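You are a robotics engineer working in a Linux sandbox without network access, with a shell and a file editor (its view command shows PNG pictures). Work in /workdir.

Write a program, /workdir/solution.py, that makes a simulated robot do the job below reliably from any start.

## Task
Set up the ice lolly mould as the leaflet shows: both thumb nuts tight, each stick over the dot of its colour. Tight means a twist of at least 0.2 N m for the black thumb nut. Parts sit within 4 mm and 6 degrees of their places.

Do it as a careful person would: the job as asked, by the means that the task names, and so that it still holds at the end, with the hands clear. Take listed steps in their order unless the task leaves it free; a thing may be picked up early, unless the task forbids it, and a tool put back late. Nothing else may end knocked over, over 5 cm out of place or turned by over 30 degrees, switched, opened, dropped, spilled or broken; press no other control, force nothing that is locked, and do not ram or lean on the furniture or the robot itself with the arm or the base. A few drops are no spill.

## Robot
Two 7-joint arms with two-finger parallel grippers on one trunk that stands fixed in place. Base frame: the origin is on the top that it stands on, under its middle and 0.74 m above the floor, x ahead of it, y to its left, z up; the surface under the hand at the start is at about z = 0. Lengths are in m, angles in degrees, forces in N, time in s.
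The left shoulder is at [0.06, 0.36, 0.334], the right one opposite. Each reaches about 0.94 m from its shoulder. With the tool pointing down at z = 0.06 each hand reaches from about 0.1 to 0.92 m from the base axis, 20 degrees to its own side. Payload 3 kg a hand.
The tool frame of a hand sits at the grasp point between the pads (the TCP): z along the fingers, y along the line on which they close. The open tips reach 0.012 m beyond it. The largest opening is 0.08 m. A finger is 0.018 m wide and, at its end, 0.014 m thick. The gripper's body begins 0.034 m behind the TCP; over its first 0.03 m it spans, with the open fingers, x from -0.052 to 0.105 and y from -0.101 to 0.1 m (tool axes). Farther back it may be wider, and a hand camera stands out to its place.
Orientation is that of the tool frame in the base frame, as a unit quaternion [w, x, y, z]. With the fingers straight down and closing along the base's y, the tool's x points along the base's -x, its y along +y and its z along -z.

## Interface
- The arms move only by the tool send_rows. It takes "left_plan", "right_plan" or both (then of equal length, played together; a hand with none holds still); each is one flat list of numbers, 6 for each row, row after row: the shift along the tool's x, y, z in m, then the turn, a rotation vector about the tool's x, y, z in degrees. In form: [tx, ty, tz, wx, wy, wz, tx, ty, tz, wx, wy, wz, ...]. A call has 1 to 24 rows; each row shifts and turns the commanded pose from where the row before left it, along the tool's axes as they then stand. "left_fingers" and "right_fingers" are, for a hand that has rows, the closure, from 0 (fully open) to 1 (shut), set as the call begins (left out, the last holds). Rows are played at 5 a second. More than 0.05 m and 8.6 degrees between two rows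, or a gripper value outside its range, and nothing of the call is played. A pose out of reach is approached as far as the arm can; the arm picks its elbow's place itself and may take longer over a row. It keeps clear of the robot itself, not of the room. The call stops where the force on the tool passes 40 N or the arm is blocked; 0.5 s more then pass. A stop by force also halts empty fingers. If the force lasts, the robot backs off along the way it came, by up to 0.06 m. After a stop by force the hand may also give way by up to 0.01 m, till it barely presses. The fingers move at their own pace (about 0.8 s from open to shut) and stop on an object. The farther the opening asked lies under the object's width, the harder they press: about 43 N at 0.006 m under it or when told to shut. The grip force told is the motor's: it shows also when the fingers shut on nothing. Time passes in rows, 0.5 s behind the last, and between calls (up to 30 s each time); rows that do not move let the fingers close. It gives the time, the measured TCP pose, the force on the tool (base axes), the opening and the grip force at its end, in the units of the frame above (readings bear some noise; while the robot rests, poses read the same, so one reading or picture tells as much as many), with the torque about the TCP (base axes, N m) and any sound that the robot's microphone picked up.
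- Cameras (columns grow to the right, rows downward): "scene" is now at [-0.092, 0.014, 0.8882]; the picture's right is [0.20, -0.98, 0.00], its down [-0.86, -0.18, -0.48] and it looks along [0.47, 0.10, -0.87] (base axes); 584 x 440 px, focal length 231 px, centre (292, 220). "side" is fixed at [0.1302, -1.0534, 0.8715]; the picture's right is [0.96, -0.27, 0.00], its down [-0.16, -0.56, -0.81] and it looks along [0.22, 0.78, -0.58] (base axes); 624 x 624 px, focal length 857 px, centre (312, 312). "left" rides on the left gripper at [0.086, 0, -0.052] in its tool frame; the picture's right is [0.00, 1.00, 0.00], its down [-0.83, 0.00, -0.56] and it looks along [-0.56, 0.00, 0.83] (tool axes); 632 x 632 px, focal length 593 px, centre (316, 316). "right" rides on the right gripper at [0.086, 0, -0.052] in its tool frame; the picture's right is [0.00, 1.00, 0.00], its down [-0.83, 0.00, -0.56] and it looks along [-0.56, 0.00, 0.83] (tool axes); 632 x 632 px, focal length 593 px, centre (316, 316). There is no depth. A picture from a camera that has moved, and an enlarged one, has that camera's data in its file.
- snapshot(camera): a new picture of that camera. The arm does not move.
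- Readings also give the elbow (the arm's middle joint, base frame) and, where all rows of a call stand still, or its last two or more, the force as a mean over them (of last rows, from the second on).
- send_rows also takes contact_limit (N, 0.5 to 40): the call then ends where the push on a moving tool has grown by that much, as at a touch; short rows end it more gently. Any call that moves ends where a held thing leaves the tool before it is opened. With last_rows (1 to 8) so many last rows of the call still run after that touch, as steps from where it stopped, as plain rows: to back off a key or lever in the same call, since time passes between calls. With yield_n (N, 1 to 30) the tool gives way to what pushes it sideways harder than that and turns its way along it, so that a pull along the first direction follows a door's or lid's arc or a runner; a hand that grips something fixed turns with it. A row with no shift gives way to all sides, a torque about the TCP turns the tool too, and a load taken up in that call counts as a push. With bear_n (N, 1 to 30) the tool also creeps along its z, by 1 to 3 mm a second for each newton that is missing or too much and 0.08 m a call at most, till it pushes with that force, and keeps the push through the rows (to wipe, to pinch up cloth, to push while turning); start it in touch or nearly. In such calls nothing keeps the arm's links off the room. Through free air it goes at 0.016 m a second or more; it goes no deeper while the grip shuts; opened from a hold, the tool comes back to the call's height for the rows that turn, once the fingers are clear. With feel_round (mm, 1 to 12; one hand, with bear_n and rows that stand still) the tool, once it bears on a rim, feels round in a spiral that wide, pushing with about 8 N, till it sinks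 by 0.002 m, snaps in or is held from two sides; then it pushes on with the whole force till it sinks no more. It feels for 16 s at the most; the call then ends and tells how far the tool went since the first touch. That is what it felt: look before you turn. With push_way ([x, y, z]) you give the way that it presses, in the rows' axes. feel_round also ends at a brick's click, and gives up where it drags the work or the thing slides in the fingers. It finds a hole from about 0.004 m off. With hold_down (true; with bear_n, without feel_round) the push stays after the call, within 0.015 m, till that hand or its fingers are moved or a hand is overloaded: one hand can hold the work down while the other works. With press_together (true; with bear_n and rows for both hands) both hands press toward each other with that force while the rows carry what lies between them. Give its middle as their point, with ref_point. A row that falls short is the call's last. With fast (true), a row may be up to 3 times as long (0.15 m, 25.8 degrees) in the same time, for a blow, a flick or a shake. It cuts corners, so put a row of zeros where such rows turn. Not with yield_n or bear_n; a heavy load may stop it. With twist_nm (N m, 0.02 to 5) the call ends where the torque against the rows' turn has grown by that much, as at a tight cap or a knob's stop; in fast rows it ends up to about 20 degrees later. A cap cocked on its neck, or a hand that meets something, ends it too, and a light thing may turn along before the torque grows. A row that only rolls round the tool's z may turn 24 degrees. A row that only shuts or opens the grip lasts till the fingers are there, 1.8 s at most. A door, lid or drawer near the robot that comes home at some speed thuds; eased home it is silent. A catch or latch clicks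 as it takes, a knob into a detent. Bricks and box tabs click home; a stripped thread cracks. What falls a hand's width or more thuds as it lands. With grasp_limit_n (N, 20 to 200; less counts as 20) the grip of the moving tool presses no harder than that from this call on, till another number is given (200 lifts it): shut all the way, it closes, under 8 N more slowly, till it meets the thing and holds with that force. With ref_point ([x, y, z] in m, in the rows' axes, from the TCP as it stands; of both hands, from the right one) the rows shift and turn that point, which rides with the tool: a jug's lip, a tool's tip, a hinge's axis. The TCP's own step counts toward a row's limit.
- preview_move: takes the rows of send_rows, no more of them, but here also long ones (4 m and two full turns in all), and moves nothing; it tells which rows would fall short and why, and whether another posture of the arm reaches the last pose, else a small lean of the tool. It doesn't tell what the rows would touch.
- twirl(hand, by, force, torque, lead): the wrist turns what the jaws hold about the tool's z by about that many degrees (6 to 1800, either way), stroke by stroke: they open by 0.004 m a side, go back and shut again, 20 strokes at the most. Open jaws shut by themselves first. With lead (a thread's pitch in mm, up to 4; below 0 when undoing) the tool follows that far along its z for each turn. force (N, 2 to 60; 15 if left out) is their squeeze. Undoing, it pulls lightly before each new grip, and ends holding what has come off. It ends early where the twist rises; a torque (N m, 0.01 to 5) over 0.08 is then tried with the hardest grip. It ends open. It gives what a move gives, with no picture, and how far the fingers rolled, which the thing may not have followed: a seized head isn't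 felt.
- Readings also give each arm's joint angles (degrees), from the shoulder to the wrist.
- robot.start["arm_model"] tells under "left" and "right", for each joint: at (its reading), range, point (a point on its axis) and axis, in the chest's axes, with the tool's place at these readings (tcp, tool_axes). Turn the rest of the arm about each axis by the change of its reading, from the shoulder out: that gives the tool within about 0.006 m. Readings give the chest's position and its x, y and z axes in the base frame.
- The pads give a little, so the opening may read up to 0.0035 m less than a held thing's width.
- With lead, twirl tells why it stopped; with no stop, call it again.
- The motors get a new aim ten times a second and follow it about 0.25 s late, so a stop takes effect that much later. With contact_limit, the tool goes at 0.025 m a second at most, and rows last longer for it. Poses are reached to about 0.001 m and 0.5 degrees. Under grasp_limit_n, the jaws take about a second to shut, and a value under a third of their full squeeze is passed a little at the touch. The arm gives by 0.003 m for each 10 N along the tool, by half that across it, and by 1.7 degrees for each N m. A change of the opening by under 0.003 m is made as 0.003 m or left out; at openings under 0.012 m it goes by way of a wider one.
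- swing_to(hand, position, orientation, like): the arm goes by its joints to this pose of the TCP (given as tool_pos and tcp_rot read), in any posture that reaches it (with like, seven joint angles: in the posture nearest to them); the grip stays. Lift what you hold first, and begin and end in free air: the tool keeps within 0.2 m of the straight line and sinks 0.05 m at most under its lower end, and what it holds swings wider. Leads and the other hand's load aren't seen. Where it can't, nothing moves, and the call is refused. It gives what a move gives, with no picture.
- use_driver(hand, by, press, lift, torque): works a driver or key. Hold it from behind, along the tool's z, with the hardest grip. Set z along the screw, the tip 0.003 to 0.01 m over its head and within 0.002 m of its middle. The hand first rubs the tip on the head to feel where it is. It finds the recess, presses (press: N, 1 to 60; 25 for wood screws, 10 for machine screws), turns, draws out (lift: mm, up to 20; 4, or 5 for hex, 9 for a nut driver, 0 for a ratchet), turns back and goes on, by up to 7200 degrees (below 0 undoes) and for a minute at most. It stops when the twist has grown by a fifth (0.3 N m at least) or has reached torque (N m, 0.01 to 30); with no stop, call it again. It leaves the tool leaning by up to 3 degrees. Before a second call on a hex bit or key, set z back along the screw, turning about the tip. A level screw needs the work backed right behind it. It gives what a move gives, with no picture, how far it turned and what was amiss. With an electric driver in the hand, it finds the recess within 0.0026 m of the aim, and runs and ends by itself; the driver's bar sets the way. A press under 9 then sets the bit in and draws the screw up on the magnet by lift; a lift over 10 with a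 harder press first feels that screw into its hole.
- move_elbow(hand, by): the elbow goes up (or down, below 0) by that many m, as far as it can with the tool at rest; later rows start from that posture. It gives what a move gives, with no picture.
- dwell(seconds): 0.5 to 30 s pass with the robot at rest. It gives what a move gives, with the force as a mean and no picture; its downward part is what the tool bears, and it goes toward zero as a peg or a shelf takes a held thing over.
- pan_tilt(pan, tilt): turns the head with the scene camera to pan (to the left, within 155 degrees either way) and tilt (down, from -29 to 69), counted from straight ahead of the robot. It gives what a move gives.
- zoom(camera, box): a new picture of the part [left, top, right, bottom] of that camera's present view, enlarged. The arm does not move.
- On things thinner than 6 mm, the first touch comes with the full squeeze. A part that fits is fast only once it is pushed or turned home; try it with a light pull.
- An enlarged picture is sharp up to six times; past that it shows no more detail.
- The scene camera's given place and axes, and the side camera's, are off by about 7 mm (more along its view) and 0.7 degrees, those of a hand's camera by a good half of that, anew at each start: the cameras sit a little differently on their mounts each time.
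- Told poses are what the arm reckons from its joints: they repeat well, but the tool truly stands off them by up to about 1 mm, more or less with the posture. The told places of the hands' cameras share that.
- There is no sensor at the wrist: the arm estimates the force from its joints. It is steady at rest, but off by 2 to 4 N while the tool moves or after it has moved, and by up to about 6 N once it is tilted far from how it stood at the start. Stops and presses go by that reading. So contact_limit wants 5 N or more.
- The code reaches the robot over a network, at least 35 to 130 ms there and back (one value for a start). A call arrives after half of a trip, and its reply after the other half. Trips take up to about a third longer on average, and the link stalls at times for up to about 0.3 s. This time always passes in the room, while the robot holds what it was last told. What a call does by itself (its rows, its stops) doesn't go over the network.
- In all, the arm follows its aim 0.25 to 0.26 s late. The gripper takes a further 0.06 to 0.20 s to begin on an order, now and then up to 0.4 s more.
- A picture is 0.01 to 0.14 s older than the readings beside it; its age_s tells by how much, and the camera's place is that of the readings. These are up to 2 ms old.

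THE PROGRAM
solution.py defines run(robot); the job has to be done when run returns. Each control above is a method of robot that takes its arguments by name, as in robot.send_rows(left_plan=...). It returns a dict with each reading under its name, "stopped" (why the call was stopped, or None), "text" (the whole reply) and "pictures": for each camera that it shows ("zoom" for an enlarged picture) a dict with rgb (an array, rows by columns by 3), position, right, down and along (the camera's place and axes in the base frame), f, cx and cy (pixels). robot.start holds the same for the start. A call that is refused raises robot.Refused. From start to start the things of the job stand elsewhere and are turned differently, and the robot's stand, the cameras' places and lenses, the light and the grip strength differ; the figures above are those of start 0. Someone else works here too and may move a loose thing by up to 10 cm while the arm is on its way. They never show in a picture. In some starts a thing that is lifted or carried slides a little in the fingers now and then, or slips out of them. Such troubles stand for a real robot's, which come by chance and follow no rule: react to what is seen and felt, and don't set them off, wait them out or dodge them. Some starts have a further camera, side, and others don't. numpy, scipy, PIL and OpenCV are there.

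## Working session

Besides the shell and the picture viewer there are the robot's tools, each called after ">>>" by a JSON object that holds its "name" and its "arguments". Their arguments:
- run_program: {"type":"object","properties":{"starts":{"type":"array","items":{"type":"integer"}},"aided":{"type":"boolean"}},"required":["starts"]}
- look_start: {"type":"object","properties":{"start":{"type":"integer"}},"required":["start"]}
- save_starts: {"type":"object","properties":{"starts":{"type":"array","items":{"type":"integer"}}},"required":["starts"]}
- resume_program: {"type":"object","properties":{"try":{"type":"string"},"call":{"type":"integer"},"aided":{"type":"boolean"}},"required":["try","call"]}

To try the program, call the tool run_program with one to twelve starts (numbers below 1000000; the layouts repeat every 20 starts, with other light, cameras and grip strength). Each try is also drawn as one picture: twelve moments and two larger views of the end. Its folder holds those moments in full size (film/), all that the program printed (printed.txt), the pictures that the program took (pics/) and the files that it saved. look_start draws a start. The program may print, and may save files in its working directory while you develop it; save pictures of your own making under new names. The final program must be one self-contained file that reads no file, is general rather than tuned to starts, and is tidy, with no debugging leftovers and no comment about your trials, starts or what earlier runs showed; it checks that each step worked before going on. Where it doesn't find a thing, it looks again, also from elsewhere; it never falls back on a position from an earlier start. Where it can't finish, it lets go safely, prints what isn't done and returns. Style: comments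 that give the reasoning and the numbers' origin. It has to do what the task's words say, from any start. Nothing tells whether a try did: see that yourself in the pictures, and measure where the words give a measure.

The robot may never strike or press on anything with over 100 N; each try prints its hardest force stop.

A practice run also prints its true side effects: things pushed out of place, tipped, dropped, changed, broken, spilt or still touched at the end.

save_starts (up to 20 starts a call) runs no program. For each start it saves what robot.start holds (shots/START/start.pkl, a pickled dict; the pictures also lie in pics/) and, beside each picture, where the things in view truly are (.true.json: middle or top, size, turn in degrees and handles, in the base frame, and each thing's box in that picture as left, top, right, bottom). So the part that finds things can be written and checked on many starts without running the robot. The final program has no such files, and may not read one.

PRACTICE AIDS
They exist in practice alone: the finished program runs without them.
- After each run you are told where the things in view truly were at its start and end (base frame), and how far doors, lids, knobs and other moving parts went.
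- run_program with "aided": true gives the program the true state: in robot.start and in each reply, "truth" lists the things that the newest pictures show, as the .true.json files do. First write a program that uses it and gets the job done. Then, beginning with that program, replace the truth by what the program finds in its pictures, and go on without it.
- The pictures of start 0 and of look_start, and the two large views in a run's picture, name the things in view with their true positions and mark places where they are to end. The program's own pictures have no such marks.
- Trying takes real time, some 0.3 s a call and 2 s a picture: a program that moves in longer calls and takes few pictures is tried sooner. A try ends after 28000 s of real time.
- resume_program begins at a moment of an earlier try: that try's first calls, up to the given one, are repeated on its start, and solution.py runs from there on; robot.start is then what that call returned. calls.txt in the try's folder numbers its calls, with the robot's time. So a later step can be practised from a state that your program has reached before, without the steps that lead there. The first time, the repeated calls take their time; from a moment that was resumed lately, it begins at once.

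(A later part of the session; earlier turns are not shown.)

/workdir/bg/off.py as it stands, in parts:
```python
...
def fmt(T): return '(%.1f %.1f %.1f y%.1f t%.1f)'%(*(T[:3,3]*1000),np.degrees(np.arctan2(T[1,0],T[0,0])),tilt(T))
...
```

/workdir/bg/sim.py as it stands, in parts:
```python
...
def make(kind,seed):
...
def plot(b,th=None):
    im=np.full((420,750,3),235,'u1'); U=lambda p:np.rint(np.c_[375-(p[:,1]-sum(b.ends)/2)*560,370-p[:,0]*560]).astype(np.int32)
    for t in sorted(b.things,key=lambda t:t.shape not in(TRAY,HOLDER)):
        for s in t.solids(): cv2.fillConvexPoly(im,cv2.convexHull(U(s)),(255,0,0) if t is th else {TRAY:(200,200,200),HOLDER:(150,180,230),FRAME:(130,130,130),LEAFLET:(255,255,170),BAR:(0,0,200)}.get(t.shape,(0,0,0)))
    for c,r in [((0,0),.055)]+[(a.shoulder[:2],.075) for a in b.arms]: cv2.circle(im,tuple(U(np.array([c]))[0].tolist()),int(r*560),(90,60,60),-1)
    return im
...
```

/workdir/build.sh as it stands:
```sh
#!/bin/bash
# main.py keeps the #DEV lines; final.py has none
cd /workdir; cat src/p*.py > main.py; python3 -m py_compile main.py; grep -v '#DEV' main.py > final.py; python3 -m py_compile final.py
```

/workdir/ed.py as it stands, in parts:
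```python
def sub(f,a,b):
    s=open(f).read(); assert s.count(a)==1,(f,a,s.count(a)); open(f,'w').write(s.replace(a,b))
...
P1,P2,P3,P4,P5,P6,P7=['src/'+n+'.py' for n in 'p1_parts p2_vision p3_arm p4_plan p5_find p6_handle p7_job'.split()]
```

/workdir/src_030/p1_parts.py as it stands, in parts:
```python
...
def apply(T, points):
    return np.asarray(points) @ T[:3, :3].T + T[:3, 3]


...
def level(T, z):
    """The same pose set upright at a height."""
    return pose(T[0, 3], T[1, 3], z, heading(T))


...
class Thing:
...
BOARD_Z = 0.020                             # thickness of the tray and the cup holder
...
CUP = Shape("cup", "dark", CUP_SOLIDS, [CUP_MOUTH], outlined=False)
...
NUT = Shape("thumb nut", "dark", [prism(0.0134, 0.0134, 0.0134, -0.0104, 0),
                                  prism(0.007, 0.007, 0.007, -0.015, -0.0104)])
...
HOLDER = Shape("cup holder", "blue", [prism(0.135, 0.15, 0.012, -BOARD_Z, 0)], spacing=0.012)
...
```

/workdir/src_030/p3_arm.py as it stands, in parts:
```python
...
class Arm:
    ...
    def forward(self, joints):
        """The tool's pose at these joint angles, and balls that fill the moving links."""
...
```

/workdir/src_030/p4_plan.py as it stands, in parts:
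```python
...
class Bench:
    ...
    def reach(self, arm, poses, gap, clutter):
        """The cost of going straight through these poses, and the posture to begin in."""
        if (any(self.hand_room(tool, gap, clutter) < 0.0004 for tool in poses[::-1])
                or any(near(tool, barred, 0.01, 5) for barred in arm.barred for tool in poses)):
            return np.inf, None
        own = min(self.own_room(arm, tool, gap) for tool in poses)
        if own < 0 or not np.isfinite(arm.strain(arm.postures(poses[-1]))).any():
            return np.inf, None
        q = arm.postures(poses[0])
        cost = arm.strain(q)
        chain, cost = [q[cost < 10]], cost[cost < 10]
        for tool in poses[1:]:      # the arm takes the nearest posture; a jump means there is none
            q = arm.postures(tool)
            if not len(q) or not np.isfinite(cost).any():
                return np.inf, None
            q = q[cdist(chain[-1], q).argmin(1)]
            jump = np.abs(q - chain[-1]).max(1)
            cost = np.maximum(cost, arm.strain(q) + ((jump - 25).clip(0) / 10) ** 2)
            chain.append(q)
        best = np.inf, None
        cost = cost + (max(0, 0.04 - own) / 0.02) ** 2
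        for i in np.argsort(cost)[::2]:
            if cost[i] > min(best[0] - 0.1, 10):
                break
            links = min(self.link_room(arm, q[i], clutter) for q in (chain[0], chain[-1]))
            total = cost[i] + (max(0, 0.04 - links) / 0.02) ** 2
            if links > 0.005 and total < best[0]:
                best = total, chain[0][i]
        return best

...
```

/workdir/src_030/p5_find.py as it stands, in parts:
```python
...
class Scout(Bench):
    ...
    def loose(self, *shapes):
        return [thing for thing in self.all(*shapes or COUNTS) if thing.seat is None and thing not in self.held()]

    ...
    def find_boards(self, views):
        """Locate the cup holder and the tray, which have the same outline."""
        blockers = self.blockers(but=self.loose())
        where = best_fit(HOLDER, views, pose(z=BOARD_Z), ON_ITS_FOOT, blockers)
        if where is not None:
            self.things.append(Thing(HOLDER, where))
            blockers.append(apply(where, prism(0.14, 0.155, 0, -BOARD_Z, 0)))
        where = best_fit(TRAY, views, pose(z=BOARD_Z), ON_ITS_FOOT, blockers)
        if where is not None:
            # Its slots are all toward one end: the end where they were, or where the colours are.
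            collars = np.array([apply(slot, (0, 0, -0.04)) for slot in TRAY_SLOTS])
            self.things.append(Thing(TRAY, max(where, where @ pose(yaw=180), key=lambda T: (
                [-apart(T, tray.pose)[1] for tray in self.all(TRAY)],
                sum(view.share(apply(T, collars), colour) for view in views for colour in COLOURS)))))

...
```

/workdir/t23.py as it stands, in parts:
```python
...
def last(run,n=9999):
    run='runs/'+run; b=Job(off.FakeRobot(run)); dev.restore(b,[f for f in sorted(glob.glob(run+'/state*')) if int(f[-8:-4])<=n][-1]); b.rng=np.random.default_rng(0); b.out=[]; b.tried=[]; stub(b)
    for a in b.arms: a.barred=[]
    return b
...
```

```bash
cd /workdir && cat src/p3_arm.py; cat t23.py t24.py sim.py sol_drop.py
```

```text
# ---------------------------------------------------------------- the arms

BENCH = ((-0.08, -0.9), (0.76, 0.9))    # the most that the table can span, from the arms' feet on
DOWN = pose(pitch=180)                  # the tool with its fingers straight down
# The hand camera as drawn: 0.0864 m out, 0.052 m back, leaning in by 34.2 degrees.
LEAN = 34.22
MOUNT = pose(0.0864, 0, -0.052, pitch=-LEAN) @ pose(yaw=90)
# Shoulder to elbow to wrist to TCP with all joints at zero, from arm_model's points.
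UPPER_ARM, FOREARM = np.array([0.0825, 0, 0.316]), np.array([-0.0825, 0, 0.384])
WRIST = np.array([-0.088, 0, 0.207])
OPEN = 0.08


class Trouble(Exception):
    """A step did not work out; it may be tried again after a new look."""


class Slip(Trouble):
    """A part has left the fingers."""

    def __init__(self, thing):
        super().__init__(f"the {thing.shape.name} slipped out of the fingers")
        self.thing = thing


class Refusal(Trouble):
    """The robot would not begin a move."""


def finger_solids(gap):
    """The fingers as the hand camera sees them, in the tool's frame."""
    return [np.array([(x, side * (gap / 2 + y), z) for x in (-0.0105, 0.0105)
                      for y, z in ((0, 0.013), (0.016, 0.013), (0, -0.034), (0.034, -0.034))])
            for side in (-1, 1)]


@functools.cache
def hand_boxes(gap):
    """Low and high corners of boxes around the hand, in the tool's frame."""
    g = gap / 2
    return np.array([
        ((-0.009, g, -0.010), (0.009, g + 0.015, 0.012)),           # finger tips
        ((-0.009, -g - 0.015, -0.010), (0.009, -g, 0.012)),
        ((-0.011, g, -0.034), (0.011, g + 0.026, -0.010)),          # finger roots
        ((-0.011, -g - 0.026, -0.034), (0.011, -g, -0.010)),
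        ((-0.023, -0.102, -0.070), (0.023, 0.102, -0.034)),         # palm
        ((-0.032, -0.102, -0.100), (0.032, 0.102, -0.070)),
        ((-0.052, -0.025, -0.125), (0.118, 0.025, -0.042)),         # camera and its clamp
        ((-0.047, -0.095, -0.160), (0.047, 0.095, -0.100))])        # last link


def balls(a, b, radius):
    """Balls (x, y, z, radius) that fill a rod from a to b."""
    span = np.subtract(b, a)
    count = int(norm(span) / 0.03) + 2
    rod = np.full((count, 4), radius)
    rod[:, :3] = a + np.arange(count)[:, None] / (count - 1) * span
    return rod


# The head's mast leans back from a bracket on a round foot between the arms.
MAST = np.vstack([balls((0, 0, 0.11), (-0.16, 0, 0.85), 0.025),
                  balls((-0.08, 0, 0.08), (0.04, 0, 0.08), 0.036),
                  balls((0, 0, 0.01), (0, 0, 0.04), 0.055)])


class Arm:
    def __init__(self, robot, readings, side):
        self.robot, self.readings, self.side = robot, readings, side
        model = robot.start["arm_model"][side]
        self.shoulder = np.add(robot.start["chest position"], model["point"][0])
        self.column = balls(self.shoulder * (1, 1, 0), self.shoulder, 0.069)
        self.low, self.high = np.array(model["range"], float).T
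        self.out = 1 if side == "left" else -1
        # The left arm is the right one's mirror image: its rolling joints count backwards.
        self.signs = np.where(np.arange(7) % 2, 1, -self.out)
        self.mount = MOUNT
        self.barred = []            # poses that the robot would not or could not reach
        self.aim = self.tool        # the commanded pose, from which rows count
        self.held = self.grip = None
        self.grasp = None           # the tool in the held part's frame, as last measured
        self.taken = None           # the picture of that part as the fingers had just closed on it
        self.askew = False          # whether it has to be set down and taken anew

    def read(self, name):
        return np.array(self.readings[f"{self.side}_{name}"], float)

    @property
    def tool(self):
        return rigid(Rotation.from_quat(np.roll(self.read("tcp_rot"), -1)).as_matrix(),
                     self.read("tool_pos"))

    @property
    def joints(self):
        return self.read("joint angles")

    @property
    def gap(self):
        return float(self.read("finger_gap"))

    def forward(self, joints):
        """The tool's pose at these joint angles, and balls that fill the moving links."""
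        q = joints * self.signs
        R = turn(2, q[0]) @ turn(1, q[1]) @ turn(2, q[2])
        elbow = self.shoulder + R @ UPPER_ARM
        R = R @ turn(1, q[3])
        wrist, elbow_axis = elbow + R @ FOREARM, R[:, 1]
        R = R @ turn(2, q[4]) @ turn(1, q[5])
        tool = rigid(R @ turn(2, q[6]), wrist + R @ WRIST)
        return tool, np.vstack([balls(elbow - 0.05 * elbow_axis, elbow + 0.05 * elbow_axis, 0.065),
                                balls(elbow, wrist, 0.07),
                                balls(wrist - 0.055 * R[:, 1], wrist + 0.055 * R[:, 1], 0.055),
                                balls(*apply(tool, [(0, 0, -0.17), (0, 0, -0.25)]), 0.05)])

    def postures(self, tool):
        """All joint angles that reach a pose, in closed form for each angle of joint 7."""
        q7 = np.arange(self.low[6], self.high[6], 1.5) * self.signs[6]
        R6 = tool[:3, :3] @ turn(2, -q7)
        span = tool[:3, 3] - R6 @ WRIST - self.shoulder
        with np.errstate(invalid="ignore"):
            # The span from shoulder to wrist sets the elbow by the law of cosines.
            bend = np.arccos(((span ** 2).sum(1) - UPPER_ARM @ UPPER_ARM - FOREARM @ FOREARM)
                             / (2 * norm(UPPER_ARM) * norm(FOREARM)))
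            q4 = np.degrees(bend + np.arctan2(*UPPER_ARM[::2]) - np.arctan2(*FOREARM[::2]))
            # Joints 5 and 6 turn that span as the hand sees it into the forearm's.
            u = turn(1, -q4) @ UPPER_ARM + FOREARM
            v = np.einsum("nji,nj->ni", R6, span)
            first = np.arcsin(-v[:, 1] / u[:, 0])
            found = []
            for q5 in (first, np.pi - first):
                q6 = np.arctan2(u[:, 0] * np.cos(q5), u[:, 2]) - np.arctan2(v[:, 0], v[:, 2])
                q5, q6 = np.degrees([q5, q6])
                R = R6 @ turn(1, -q6) @ turn(2, -q5) @ turn(1, -q4)
                q1, q2, q3 = np.degrees([np.arctan2(R[:, 1, 2], R[:, 0, 2]), np.arccos(R[:, 2, 2]),
                                         np.arctan2(R[:, 2, 1], -R[:, 2, 0])])
                found += [np.stack([q1, q2, q3, q4, q5, q6, q7], 1),
                          np.stack([q1 + 180, -q2, q3 + 180, q4, q5, q6, q7], 1)]
            q = np.vstack(found) * self.signs
            q[:, :6] = (q[:, :6] + 180) % 360 - 180
        return q[np.isfinite(q).all(1)]

    def strain(self, q):
        """How awkward postures are: near a joint's end, stretched, or twisted."""
        room = np.minimum(q - self.low, self.high - q)
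        room[..., 3] = np.minimum(room[..., 3], q[..., 3] - 30)     # straight at 27 degrees
        room[..., 5] = np.minimum(room[..., 5], q[..., 5] + 5)      # wrist singular at 0
        cost = (((16 - room).clip(0) / 8) ** 2).sum(-1)
        cost += (q[..., 2] / 70) ** 2 + (q[..., 4] / 110) ** 2 + ((100 - q[..., 3]).clip(0) / 40) ** 2
        return np.where(room.min(-1) > 5, cost, np.inf)

    def upper(self, joints):
        """Balls that fill the arm from its foot to its elbow."""
        q = joints * self.signs
        R = turn(2, q[0]) @ turn(1, q[1])
        return np.vstack([self.column, balls(self.shoulder - 0.08 * R[:, 1], self.shoulder + 0.08 * R[:, 1], 0.07),
                          balls(self.shoulder, self.shoulder + R @ turn(2, q[2]) @ UPPER_ARM, 0.07)])

    def body(self, joints):
        """Balls that fill the whole arm."""
        tool, links = self.forward(joints)
        return np.vstack([self.upper(joints), links, balls(*apply(tool, [(0, 0, -0.07), (0, 0, -0.1)]), 0.11)])

    def call(self, control, **arguments):
        """Send a control and keep its readings.  Notices a part that has gone."""
        try:
            reply = getattr(self.robot, control)(**arguments)
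        except self.robot.Refused as refusal:
            raise Refusal(f"{control} was refused: {refusal}") from None
        self.readings.update(reply)
        if self.held and (self.gap < 0.3 * self.grip.width or "left the tool" in (reply["stopped"] or "")):
            thing, self.held, self.aim = self.held, None, self.tool
            thing.pose = self.tool @ inv(self.grasp)
            raise Slip(thing)
        return reply

    def rows(self, start, end, count):
        """Equal rows along the straight line between two poses."""
        step = rotvec(inv(start) @ end) / count
        shift = (end[:3, 3] - start[:3, 3]) / count
        R, spin = start[:3, :3], Rotation.from_rotvec(step, degrees=True).as_matrix()
        rows = []
        for _ in range(count):
            rows += [*map(float, shift @ R), *map(float, step)]
            R = R @ spin
        return rows

    def can_go(self, *poses):
        """Whether the robot itself finds these straight moves in reach."""
        path = [self.aim, *poses]
        rows = sum((self.rows(a, b, 4) for a, b in zip(path, poses)), [])
        return "fall short" not in self.robot.preview_move(**{f"{self.side}_plan": rows})["text"]

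    def line(self, goal, speed=0.15, touch=None):
        """Go straight to a pose.  With touch (N), stop at a contact and return False."""
        distance, angle = apart(self.aim, goal)
        # A row lasts 0.2 s and may turn by 8.6 degrees.
        left = int(max(1, np.ceil(distance / (0.2 * speed)), np.ceil(angle / 7.5)))
        limit = {"contact_limit": touch} if touch else {}
        while left:
            start, count = self.aim, min(left, 24)
            rows = self.rows(start, goal, left)[:6 * count]
            reply = self.call("send_rows", **{f"{self.side}_plan": rows}, **limit)
            for row in np.reshape(rows, (-1, 6)):
                self.aim = self.aim @ nudge(row)
            left -= count
            if touch and "the force on the tool" in (reply["stopped"] or ""):
                # The commanded pose stays on the line, as far along as the tool got.
                way = goal[:3, 3] - start[:3, 3]
                done = np.clip((self.tool - start)[:3, 3] @ way / (way @ way + 1e-12), 0, 1)
                self.aim = blend(start, goal, done)
                return False
            self.check(reply, goal)
        return True

    def swing(self, joints, halvings=3):
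        """Go by the joints to a posture; in two halves, where one swing won't do."""
        start, goal = self.joints, self.forward(joints)[0]
        path = np.array([self.forward(q)[0][:3, 3] for q in np.linspace(start, joints, 9)])
        # swing_to's own bounds are 0.2 m off the line and 0.05 m down.
        if not halvings or (norm(path - np.linspace(path[0], path[-1], 9), axis=1).max() < 0.16
                            and path[:, 2].min() > path[[0, -1], 2].min() - 0.04):
            try:
                reply = self.call("swing_to", hand=self.side, position=goal[:3, 3].tolist(), like=joints.tolist(),
                                  orientation=np.roll(Rotation.from_matrix(goal[:3, :3]).as_quat(), 1).tolist())
                self.aim = goal
                self.check(reply, goal)
                return
            except Refusal:
                if not halvings:
                    raise
        self.swing((start + joints) / 2, halvings - 1)
        self.swing(joints, halvings - 1)

    def check(self, reply, goal):
        """Make sure that the tool has followed its aim; if not, that goal is not tried again."""
        if reply["stopped"] or not near(self.tool, self.aim, 0.008, 3):
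            self.aim = self.tool
            self.barred.append(goal)
            raise Trouble(f"the {self.side} arm fell short: {reply['stopped']}")

    def fingers(self, gap, force=200):
        """Drive the fingers to an opening; 200 N stands for no limit."""
        self.call("send_rows", grasp_limit_n=force,
                  **{f"{self.side}_plan": [0.0] * 6,
                     f"{self.side}_fingers": float(np.clip(1 - gap / OPEN, 0, 1))})

    def look(self):
        # A picture is older than its readings, so let the arm come to rest first.
        self.call("send_rows", **{f"{self.side}_plan": [0.0] * 6})
        return View(self.robot.snapshot(camera=self.side)["pictures"][self.side], self)


from sim import *
import off,dev
def last(run,n=9999):
    run='runs/'+run; b=Job(off.FakeRobot(run)); dev.restore(b,[f for f in sorted(glob.glob(run+'/state*')) if int(f[-8:-4])<=n][-1]); b.rng=np.random.default_rng(0); b.out=[]; b.tried=[]; stub(b)
    for a in b.arms: a.barred=[]
    return b
if __name__=='__main__':
    ims=[]
    for r,sh in (('109',NUT),('112',NUT),('115',BAR),('117',CUP)):
        b=last('030_start'+r); th=b.loose(sh)[0]; print(r,fmt(th.pose),len(b.openings(th,b.clutter(but=[th])))); ims.append(plot(b,th))
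    off.show(ims,2)
from t23 import *
from t14 import why
import collections
def whypush(b,th):
    cl,ev=b.clutter(but=[th]),b.clutter(); C=collections.Counter()
    for lean,yaw in itertools.product((0,25,-25,45,-45,65),range(0,360,30)):
        st=pose(*th.centre)@Grip(pose(yaw=yaw),lean,0).tool; P=[raised(st,z) for z in (.12,.09,.05,0)]
        if b.hand_room(st,0,cl)<.001: C['hit']+=1; continue
        for a in b.arms:
            C[a.side[0]+':'+('hitabove' if any(b.hand_room(t,0,cl)<.0004 for t in P) else 'own' if b.own_room(a,st,0)<0 else 'ownabove' if min(b.own_room(a,t,0) for t in P)<0 else 'ik' if not (a.strain(a.postures(st))<10).any() else 'links' if b.reach(a,[st],0,cl)[1] is None else 'path' if b.reach(a,P,0,cl)[1] is None else 'OK')]+=1
    return dict(C)
if __name__=='__main__':
  for r,sh in (('109',NUT),('112',NUT),('117',CUP)):
    b=last('030_start'+r); th=b.loose(sh)[0]
    for p in PARKED: b.park0(p); print(r,why(b,th),whypush(b,th))
"""offline drop simulator: does the planner get a fallen part home?"""
from t4 import *
def make(kind,seed):
    rng=np.random.default_rng(seed); b=world(seed%20); b.rng=rng
    sh={'cup':CUP,'nut':NUT,'bar':BAR}.get(kind) or STICKS[COLOURS[rng.integers(3)]]
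    b.dots=list(rng.permutation(b.dots))
    for s,n in COUNTS.items():
        for _ in range(n if s is not sh else rng.integers(n)):
            L=b.loose(s); th=L[rng.integers(len(L))]; S=b.seats(s); st=S[rng.integers(len(S))]; th.pose,th.seat=raised(st.pose,-.008*(s is NUT)),st.index
        if s is sh: break
    L=b.loose(sh); th=L[rng.integers(len(L))]; S=b.seats(sh); st=S[rng.integers(len(S))]; a=th.centre[:2].copy()
    cl=b.clutter(but=[th,*b.all(TRAY,HOLDER)])
    while 1:
        t=rng.uniform(); p=a+(st.pose[:2,3]-a)*t+rng.normal(0,.06,2)
        P={CUP:[0,.8,.15,.05],NUT:[.3,.2,.5],BAR:[.9,.1]}.get(sh,[.93,.07]); k=rng.choice(len(P),p=P)
        T=pose(*p,0,rng.uniform(0,360))@RESTS[sh][k]; C=apply(T,sh.corners); f=b.floor(C); T=raised(T,f.max())
        if f.min()==f.max() and load_room(sh,T,cl)>.001 and norm(C[:,:2],axis=1).min()>.055 and all(norm(C[:,:2]-x.shoulder[:2],axis=1).min()>.075 for x in b.arms) and p[0]>-.04 and (np.abs(apply(inv(b.frame.pose),np.r_[p,0]))[:2]>(.14,.04)).any() and not(apply(inv(b.all(LEAFLET)[0].pose),np.r_[p,0])[0]>0 and abs(apply(inv(b.all(LEAFLET)[0].pose),np.r_[p,0])[1])<.21): break
    th.pose=T; b.out=[]; b.k=k; stub(b); return b,th
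def stub(b):
    rng=b.rng
    for a in b.arms:
        a.fingers=lambda *x:None
        def line(goal,*x,a=a,**k): a.aim=goal; return True
        a.line=line
    b.travel=lambda *x:None; b.insert=lambda *x:None
    def again(th):
        cl=b.clutter(but=[th,*b.all(TRAY,HOLDER)]); c=th.centre; b.out.append('sweep%s'%((1000*c[:2]).round().astype(int),))
        for _ in range(20):
            T=pose(*c,rng.normal(0,20))@pose(*-c)@th.pose; C=apply(T,th.shape.corners); T=raised(T,b.floor(c)-C[:,2].min())
            if load_room(th.shape,T,cl)>0 and b.floor(C).max()==b.floor(c): th.pose=T; break
    b.find_again=again
    def pick(th,w): w.arm.held,w.arm.grip,w.arm.grasp=th,w.grip,w.grip.tool
    def go(w): w.arm.held.pose,w.arm.held=w.where,None; b.out.append('tray')
    def seated(s,w): t=w.arm.held; t.pose,t.seat,w.arm.held=s.pose,s.index,None; b.out.append('seat%s%d'%(w.arm.side[0],w.grip.lean)+('s%d'%(1000*w.short) if w.short else ''))
    def down(w):
        t=w.arm.held; w.arm.held=None; t.pose=w.where; c=t.centre; R=RESTS[t.shape]
        r=min(R,key=lambda r:norm(np.abs(r[2,:2])-np.abs(w.where[2,:2]))*(t.shape is not NUT)+abs(r[2,2]-w.where[2,2]))
        if abs(tilt(r)-tilt(w.where))>1: t.pose=pose(*c[:2],0,heading(w.where@inv(r)))@r
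        b.out.append('aside:%s%d'%(t.shape.name.split()[-1],[x is r for x in R].index(True)))
    b.pick_up,b.let_go,b.leave_seated,b.set_down=pick,go,seated,down
    park=b.park
    def p2(x): b.out.append('park'); return park(x)
    b.park=p2; b.park0=park
def play(b,th):
    tr=0; n=len(b.seated())
    for _ in range(24):
        try: b.advance(th.shape)
        except Trouble as e: b.out.append('T'); tr+=1
        if len(b.seated())>n: n=len(b.seated()); b.tried=[]; b.park0(PARKED[0]); [a.barred.clear() for a in b.arms]
        if not b.loose(th.shape): return True
        if tr>1: break
    return False
def plot(b,th=None):
    im=np.full((420,750,3),235,'u1'); U=lambda p:np.rint(np.c_[375-(p[:,1]-sum(b.ends)/2)*560,370-p[:,0]*560]).astype(np.int32)
    for t in sorted(b.things,key=lambda t:t.shape not in(TRAY,HOLDER)):
        for s in t.solids(): cv2.fillConvexPoly(im,cv2.convexHull(U(s)),(255,0,0) if t is th else {TRAY:(200,200,200),HOLDER:(150,180,230),FRAME:(130,130,130),LEAFLET:(255,255,170),BAR:(0,0,200)}.get(t.shape,(0,0,0)))
    for c,r in [((0,0),.055)]+[(a.shoulder[:2],.075) for a in b.arms]: cv2.circle(im,tuple(U(np.array([c]))[0].tolist()),int(r*560),(90,60,60),-1)
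    return im
if __name__=='__main__':
    for seed in range(int(sys.argv[2]),int(sys.argv[3])) if sys.argv[2]!='=' else map(int,sys.argv[3:]):
        b,th=make(sys.argv[1],seed); c=(1000*th.centre[:2]).round().astype(int); t=time.time(); ok=play(b,th)
        print(sys.argv[1],seed,'OK  ' if ok else 'FAIL',f'r{b.k}',c,*b.out,'%.0fs'%(time.time()-t),flush=True)
# practice harness: lets chosen parts fall on the way, to exercise the recovery
import sys,traceback,os
os.environ['OMP_NUM_THREADS']='1'
sys.path.insert(0,'/workdir')
import main,dev,numpy as np,re
PLAN={107:'ccn',109:'nss',111:'cns',112:'sns',113:'ccs',114:'nnc',115:'bsn',116:'css',117:'nsc',118:'cns'}
def run(robot):
    m=re.search(r'start(\d+)',os.getcwd()); start=int(m[1]) if m else None
    rng=np.random.default_rng(int(1e6*abs(robot.start['left_tool_pos'][0]+robot.start['right_tool_pos'][2]))+int(np.asarray(robot.start['pictures']['scene']['rgb']).sum())%1000)
    robot=dev.Proxy(robot); todo=list(PLAN.get(start,'')) if start is not None else list(rng.choice(list('cns'),2,False))
    dev.log('CWD',os.getcwd(),todo)
    insert=main.Job.insert
    def drop(self,seat,way):
        arm=way.arm; k=arm.held.shape.name.split()[-1][0]
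        left=sum(main.COUNTS[s]-len(self.seated(s)) for s in main.COUNTS if s.name.split()[-1][0]==k)
        if k in todo and rng.uniform()<todo.count(k)/left:
            todo.remove(k); route=self.route(arm,way.joints,[])
            if route:
                q=arm.joints+rng.uniform(.15,.9)*(route[0]-arm.joints)
                try: arm.swing(q)
                except main.Refusal: pass
                dev.log('INJECT',k,dev.fmt(arm.tool)); print('INJECT',k)
                arm.fingers(arm.gap+.012); arm.fingers(0)
        insert(self,seat,way)
    main.Job.insert=drop
    try: main.run(robot)
    except Exception: dev.log('CRASH',traceback.format_exc()); print(traceback.format_exc()[-400:])
```

```bash
cd /workdir && cp final.py solution.py; ./tr 030 2>/dev/null | grep -A25 start115 | cut -c1-330 | head -50; ls runs/030_start115 | grep -v state | head -20; cat ed.py
```

```text
== runs/030_start115
1 #248 [PLAN guide bar right 1.1 1.5 0 0 0] the guide bar slipped out of the fingers
1 #304 [DETOUR yellow stick left 5.1 4.5 -45 False] the yellow stick is not where it was
1 #420 [PUSH guide bar left True False [39. 10.  0.]] the left arm has no clear way
1 #461 [PUSH guide bar right True False [39. 10.  0.]] the right arm has no clear way
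1 #523 [PUSH guide bar left True False [116.  31.   0.]] the left arm fell short: stopped in row 10 (left hand): the arm was blocked (forearm on something outside)
1 #632 [DETOUR thumb nut right 4.9 2.2 30 False] no hand gets at the guide bar
4 #664 [] no hand gets at the guide bar
== runs/030_start116
1 #76 [PLAN cup left 0.0 0.0 0 0 3] the cup slipped out of the fingers
1 #302 [DETOUR cup left 12.0 13.7 0 True] the cup is not where it was
1 #408 [PUSH cup left True True [-97.  26.   0.]] no loose cup was found
1 #477 [PUSH cup left True True [-90.   0.   0.]] no loose cup was found
1 #595 [PLAN cup left 2.0 1.4 -20 0 0] the cup slipped out of the fingers
1 #1030 [PLAN yellow stick right 1.0 0.9 0 0 4] the yellow stick slipped out of the fingers
1 #1141 [PLAN yellow stick left 4.5 7.1 -45 0 4] the yellow stick is not where it was
1 #1211 [PLAN yellow stick left 5.6 7.3 -45 0 4] the yellow stick has turned in the fingers
1 #1291 [PLAN green stick right 0.0 1.6 0 0 3] the green stick slipped out of the fingers
== runs/030_start117
1 #172 [PLAN cup left 1.7 2.2 25 0 2] the cup slipped out of the fingers
1 #285 [PLAN cup right 0.0 0.0 0 0 0] no hand gets at the cup
9 #308 [] no hand gets at the cup
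== runs/030_start118
1 #101 [PLAN cup left 0.0 0.0 0 0 5] the cup slipped out of the fingers
1 #441 [PLAN thumb nut left 2.4 1.3 20 0 1] the thumb nut slipped out of the fingers
1 #896 [PLAN yellow stick left 0.5 0.0 0 0 5] the yellow stick slipped out of the fingers
calls.txt
film
film.png
log.txt
pics
printed.txt
snap0007_survey.pkl
snap0010_survey.pkl
snap0013_survey.pkl
snap0016_survey.pkl
snap0021_survey.pkl
snap0024_survey.pkl
snap0027_survey.pkl
snap0030_survey.pkl
snap0033_survey.pkl
snap0036_survey.pkl
snap0039_survey.pkl
snap0046_survey.pkl
snap0049_survey.pkl
snap0052_survey.pkl
def sub(f,a,b):
    s=open(f).read(); assert s.count(a)==1,(f,a,s.count(a)); open(f,'w').write(s.replace(a,b))
def cut(f,a,b,new):
    s=open(f).read(); assert s.count(a)==1,(f,a,s.count(a)); i=s.index(a); j=s.index(b,i); open(f,'w').write(s[:i]+new+s[j:])
P1,P2,P3,P4,P5,P6,P7=['src/'+n+'.py' for n in 'p1_parts p2_vision p3_arm p4_plan p5_find p6_handle p7_job'.split()]
```

```bash
cd /workdir && ./ln 030_start115 515 526 | cut -c1-420; cat > t25.py <<'E'
from t23 import *
b=last('030_start115',523); a=b.arms[0]
q=np.array([63,71,3,59,-47,6,-133.]); T,L=a.forward(q); print(fmt(T)); print(L.round(3))
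for t in b.things:
    P=apply(t.pose,t.shape.skin); d=(cdist(L[:,:3],P)-L[:,3:]); 
    if d.min()<.06: print(t.shape.name,fmt(t.pose),d.min().round(3),np.unravel_index(d.argmin(),d.shape)[0])
E
OMP_NUM_THREADS=1 python3 t25.py
```

```text
#515 916.7 swing_to r  p[0.2365 -0.8441 0.318] F[1.8 -0.7 -0.4] g0.002/0.1 q[30 -16 -95 116 -16 75 0]
#516 922.0 swing_to l  p[0.4769 0.418 0.5999] F[-0.3 -0.2 1.0] g0.0025/0.1 q[0 -27 2 110 -21 90 -134]
#517 924.5 swing_to l  p[0.5869 0.0468 0.6473] F[-1.4 0.2 1.0] g0.0025/0.1 q[29 0 5 80 -11 76 -100]
 REFUSED swing_to it found no way there; nothing moved {'position': [0.377 -0.348 0.65] 'like': [65.9 26.59 0.0 50.66 0.0 60.654 -67.0]}
#518 925.7 swing_to l  p[0.5257 -0.1621 0.6541] F[-1.9 0.6 1.5] g0.0025/0.0 q[45 13 5 66 -7 68 -83]
#519 927.8 swing_to l  p[0.3773 -0.3474 0.651] F[-1.2 0.4 0.6] g0.0025/0.1 q[66 26 0 51 0 61 -67]
#520 930.1 swing_to l  p[0.3507 -0.451 0.17] F[-2.2 0.7 0.5] g0.0025/0.1 q[65 57 4 71 -45 11 -132]
#521 931.2 rows l  p[0.3511 -0.4512 0.1004] F[-2.6 0.9 2.0] g0.0025/0.0 q[67 65 0 65 -47 7 -128]
#522 936.1 rows l {'contact_limit': 5} p[0.3513 -0.4514 0.0645] F[-2.0 -0.9 2.4] g0.0025/0.1 q[68 70 -1 61 -47 6 -127] !! stopped in row 22 (left hand)
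#523 938.5 rows l {'contact_limit': 12} p[0.3819 -0.4454 0.0712] F[-3.4 -0.7 0.5] g0.0025/0.0 q[63 71 3 59 -47 6 -133] !! the left forearm leant on something up to 36 N stopped in row 10 (left hand): the arm was blocked (forearm o
TROUBLE the left arm fell short: stopped in row 10 (left hand): the arm was blocked (forearm on something outside)
#525 940.1 rows l  p[0.3816 -0.4456 0.1059] F[-2.6 0.1 0.7] g0.0025/0.1 q[62 66 5 63 -47 7 -133]
(385.3 -445.4 74.6 y-60.8 t134.1)
[[ 0.159  0.046  0.362  0.065]
 [ 0.182  0.057  0.36   0.065]
 [ 0.204  0.068  0.359  0.065]
 [ 0.226  0.079  0.358  0.065]
 [ 0.249  0.09   0.357  0.065]
 [ 0.204  0.068  0.359  0.07 ]
 [ 0.214  0.045  0.346  0.07 ]
 [ 0.225  0.023  0.333  0.07 ]
 [ 0.235  0.     0.32   0.07 ]
 [ 0.245 -0.022  0.307  0.07 ]
 [ 0.255 -0.045  0.294  0.07 ]
 [ 0.266 -0.067  0.281  0.07 ]
 [ 0.276 -0.09   0.267  0.07 ]
 [ 0.286 -0.113  0.254  0.07 ]
 [ 0.297 -0.135  0.241  0.07 ]
 [ 0.307 -0.158  0.228  0.07 ]
 [ 0.317 -0.18   0.215  0.07 ]
 [ 0.328 -0.203  0.202  0.07 ]
 [ 0.338 -0.225  0.189  0.07 ]
 [ 0.348 -0.248  0.176  0.07 ]
 [ 0.302 -0.242  0.147  0.055]
 [ 0.325 -0.245  0.161  0.055]
 [ 0.348 -0.248  0.176  0.055]
 [ 0.371 -0.251  0.19   0.055]
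 [ 0.395 -0.254  0.205  0.055]
 [ 0.325 -0.339  0.193  0.05 ]
 [ 0.316 -0.322  0.212  0.05 ]
 [ 0.307 -0.306  0.23   0.05 ]
 [ 0.297 -0.289  0.249  0.05 ]]
frame (325.9 -175.2 0.0 y90.1 t0.0) 0.013 19
cup (325.8 -157.2 91.0 y90.1 t0.0) 0.037 20
cup (325.9 -229.2 91.0 y90.1 t0.0) 0.001 20
cup (325.9 -265.2 91.0 y90.1 t0.0) 0.002 20
cup (325.9 -193.2 91.0 y90.1 t0.0) 0.012 20
```

```bash
cd /workdir && cat > e2.py <<'E'
from ed import *
sub(P4,"for q in (chain[0], chain[-1]))","for q in chain[:1] + chain[:0:-3])")
sub(P5,"self.things.append(Thing(HOLDER, where))","self.things.append(Thing(HOLDER, level(where, BOARD_Z)))")
sub(P5,"""            collars = np.array""","""            where = level(where, BOARD_Z)
            collars = np.array""")
E
python3 e2.py && ./build.sh; cat > t26.py <<'E'
from t23 import *
ims=[]
for r,sh in (('109',NUT),('112',NUT),('117',CUP)):
    b=last('030_start'+r); th=b.loose(sh)[0]; ims.append(plot(b,th))
for k,S in (('cup',(4,5,19,26,79)),('nut',(10,17,19,21,24,34)),('stick',(21,29,49,57))):
    for s in S:
        b,th=make(k,s); im=plot(b,th); cv2.putText(im,k+str(s),(120,40),0,1,(0,0,0),2); ims.append(im)
ims=[cv2.resize(i[:,100:650],None,fx=.6,fy=.6,interpolation=cv2.INTER_AREA) for i in ims]+[np.zeros((252,330,3),'u1')]*2
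cv2.imwrite('v/a.png',np.vstack([np.hstack(ims[i:i+4]) for i in range(0,20,4)])[...,::-1])
E
OMP_NUM_THREADS=1 python3 t26.py
```

```text
(no output)
```

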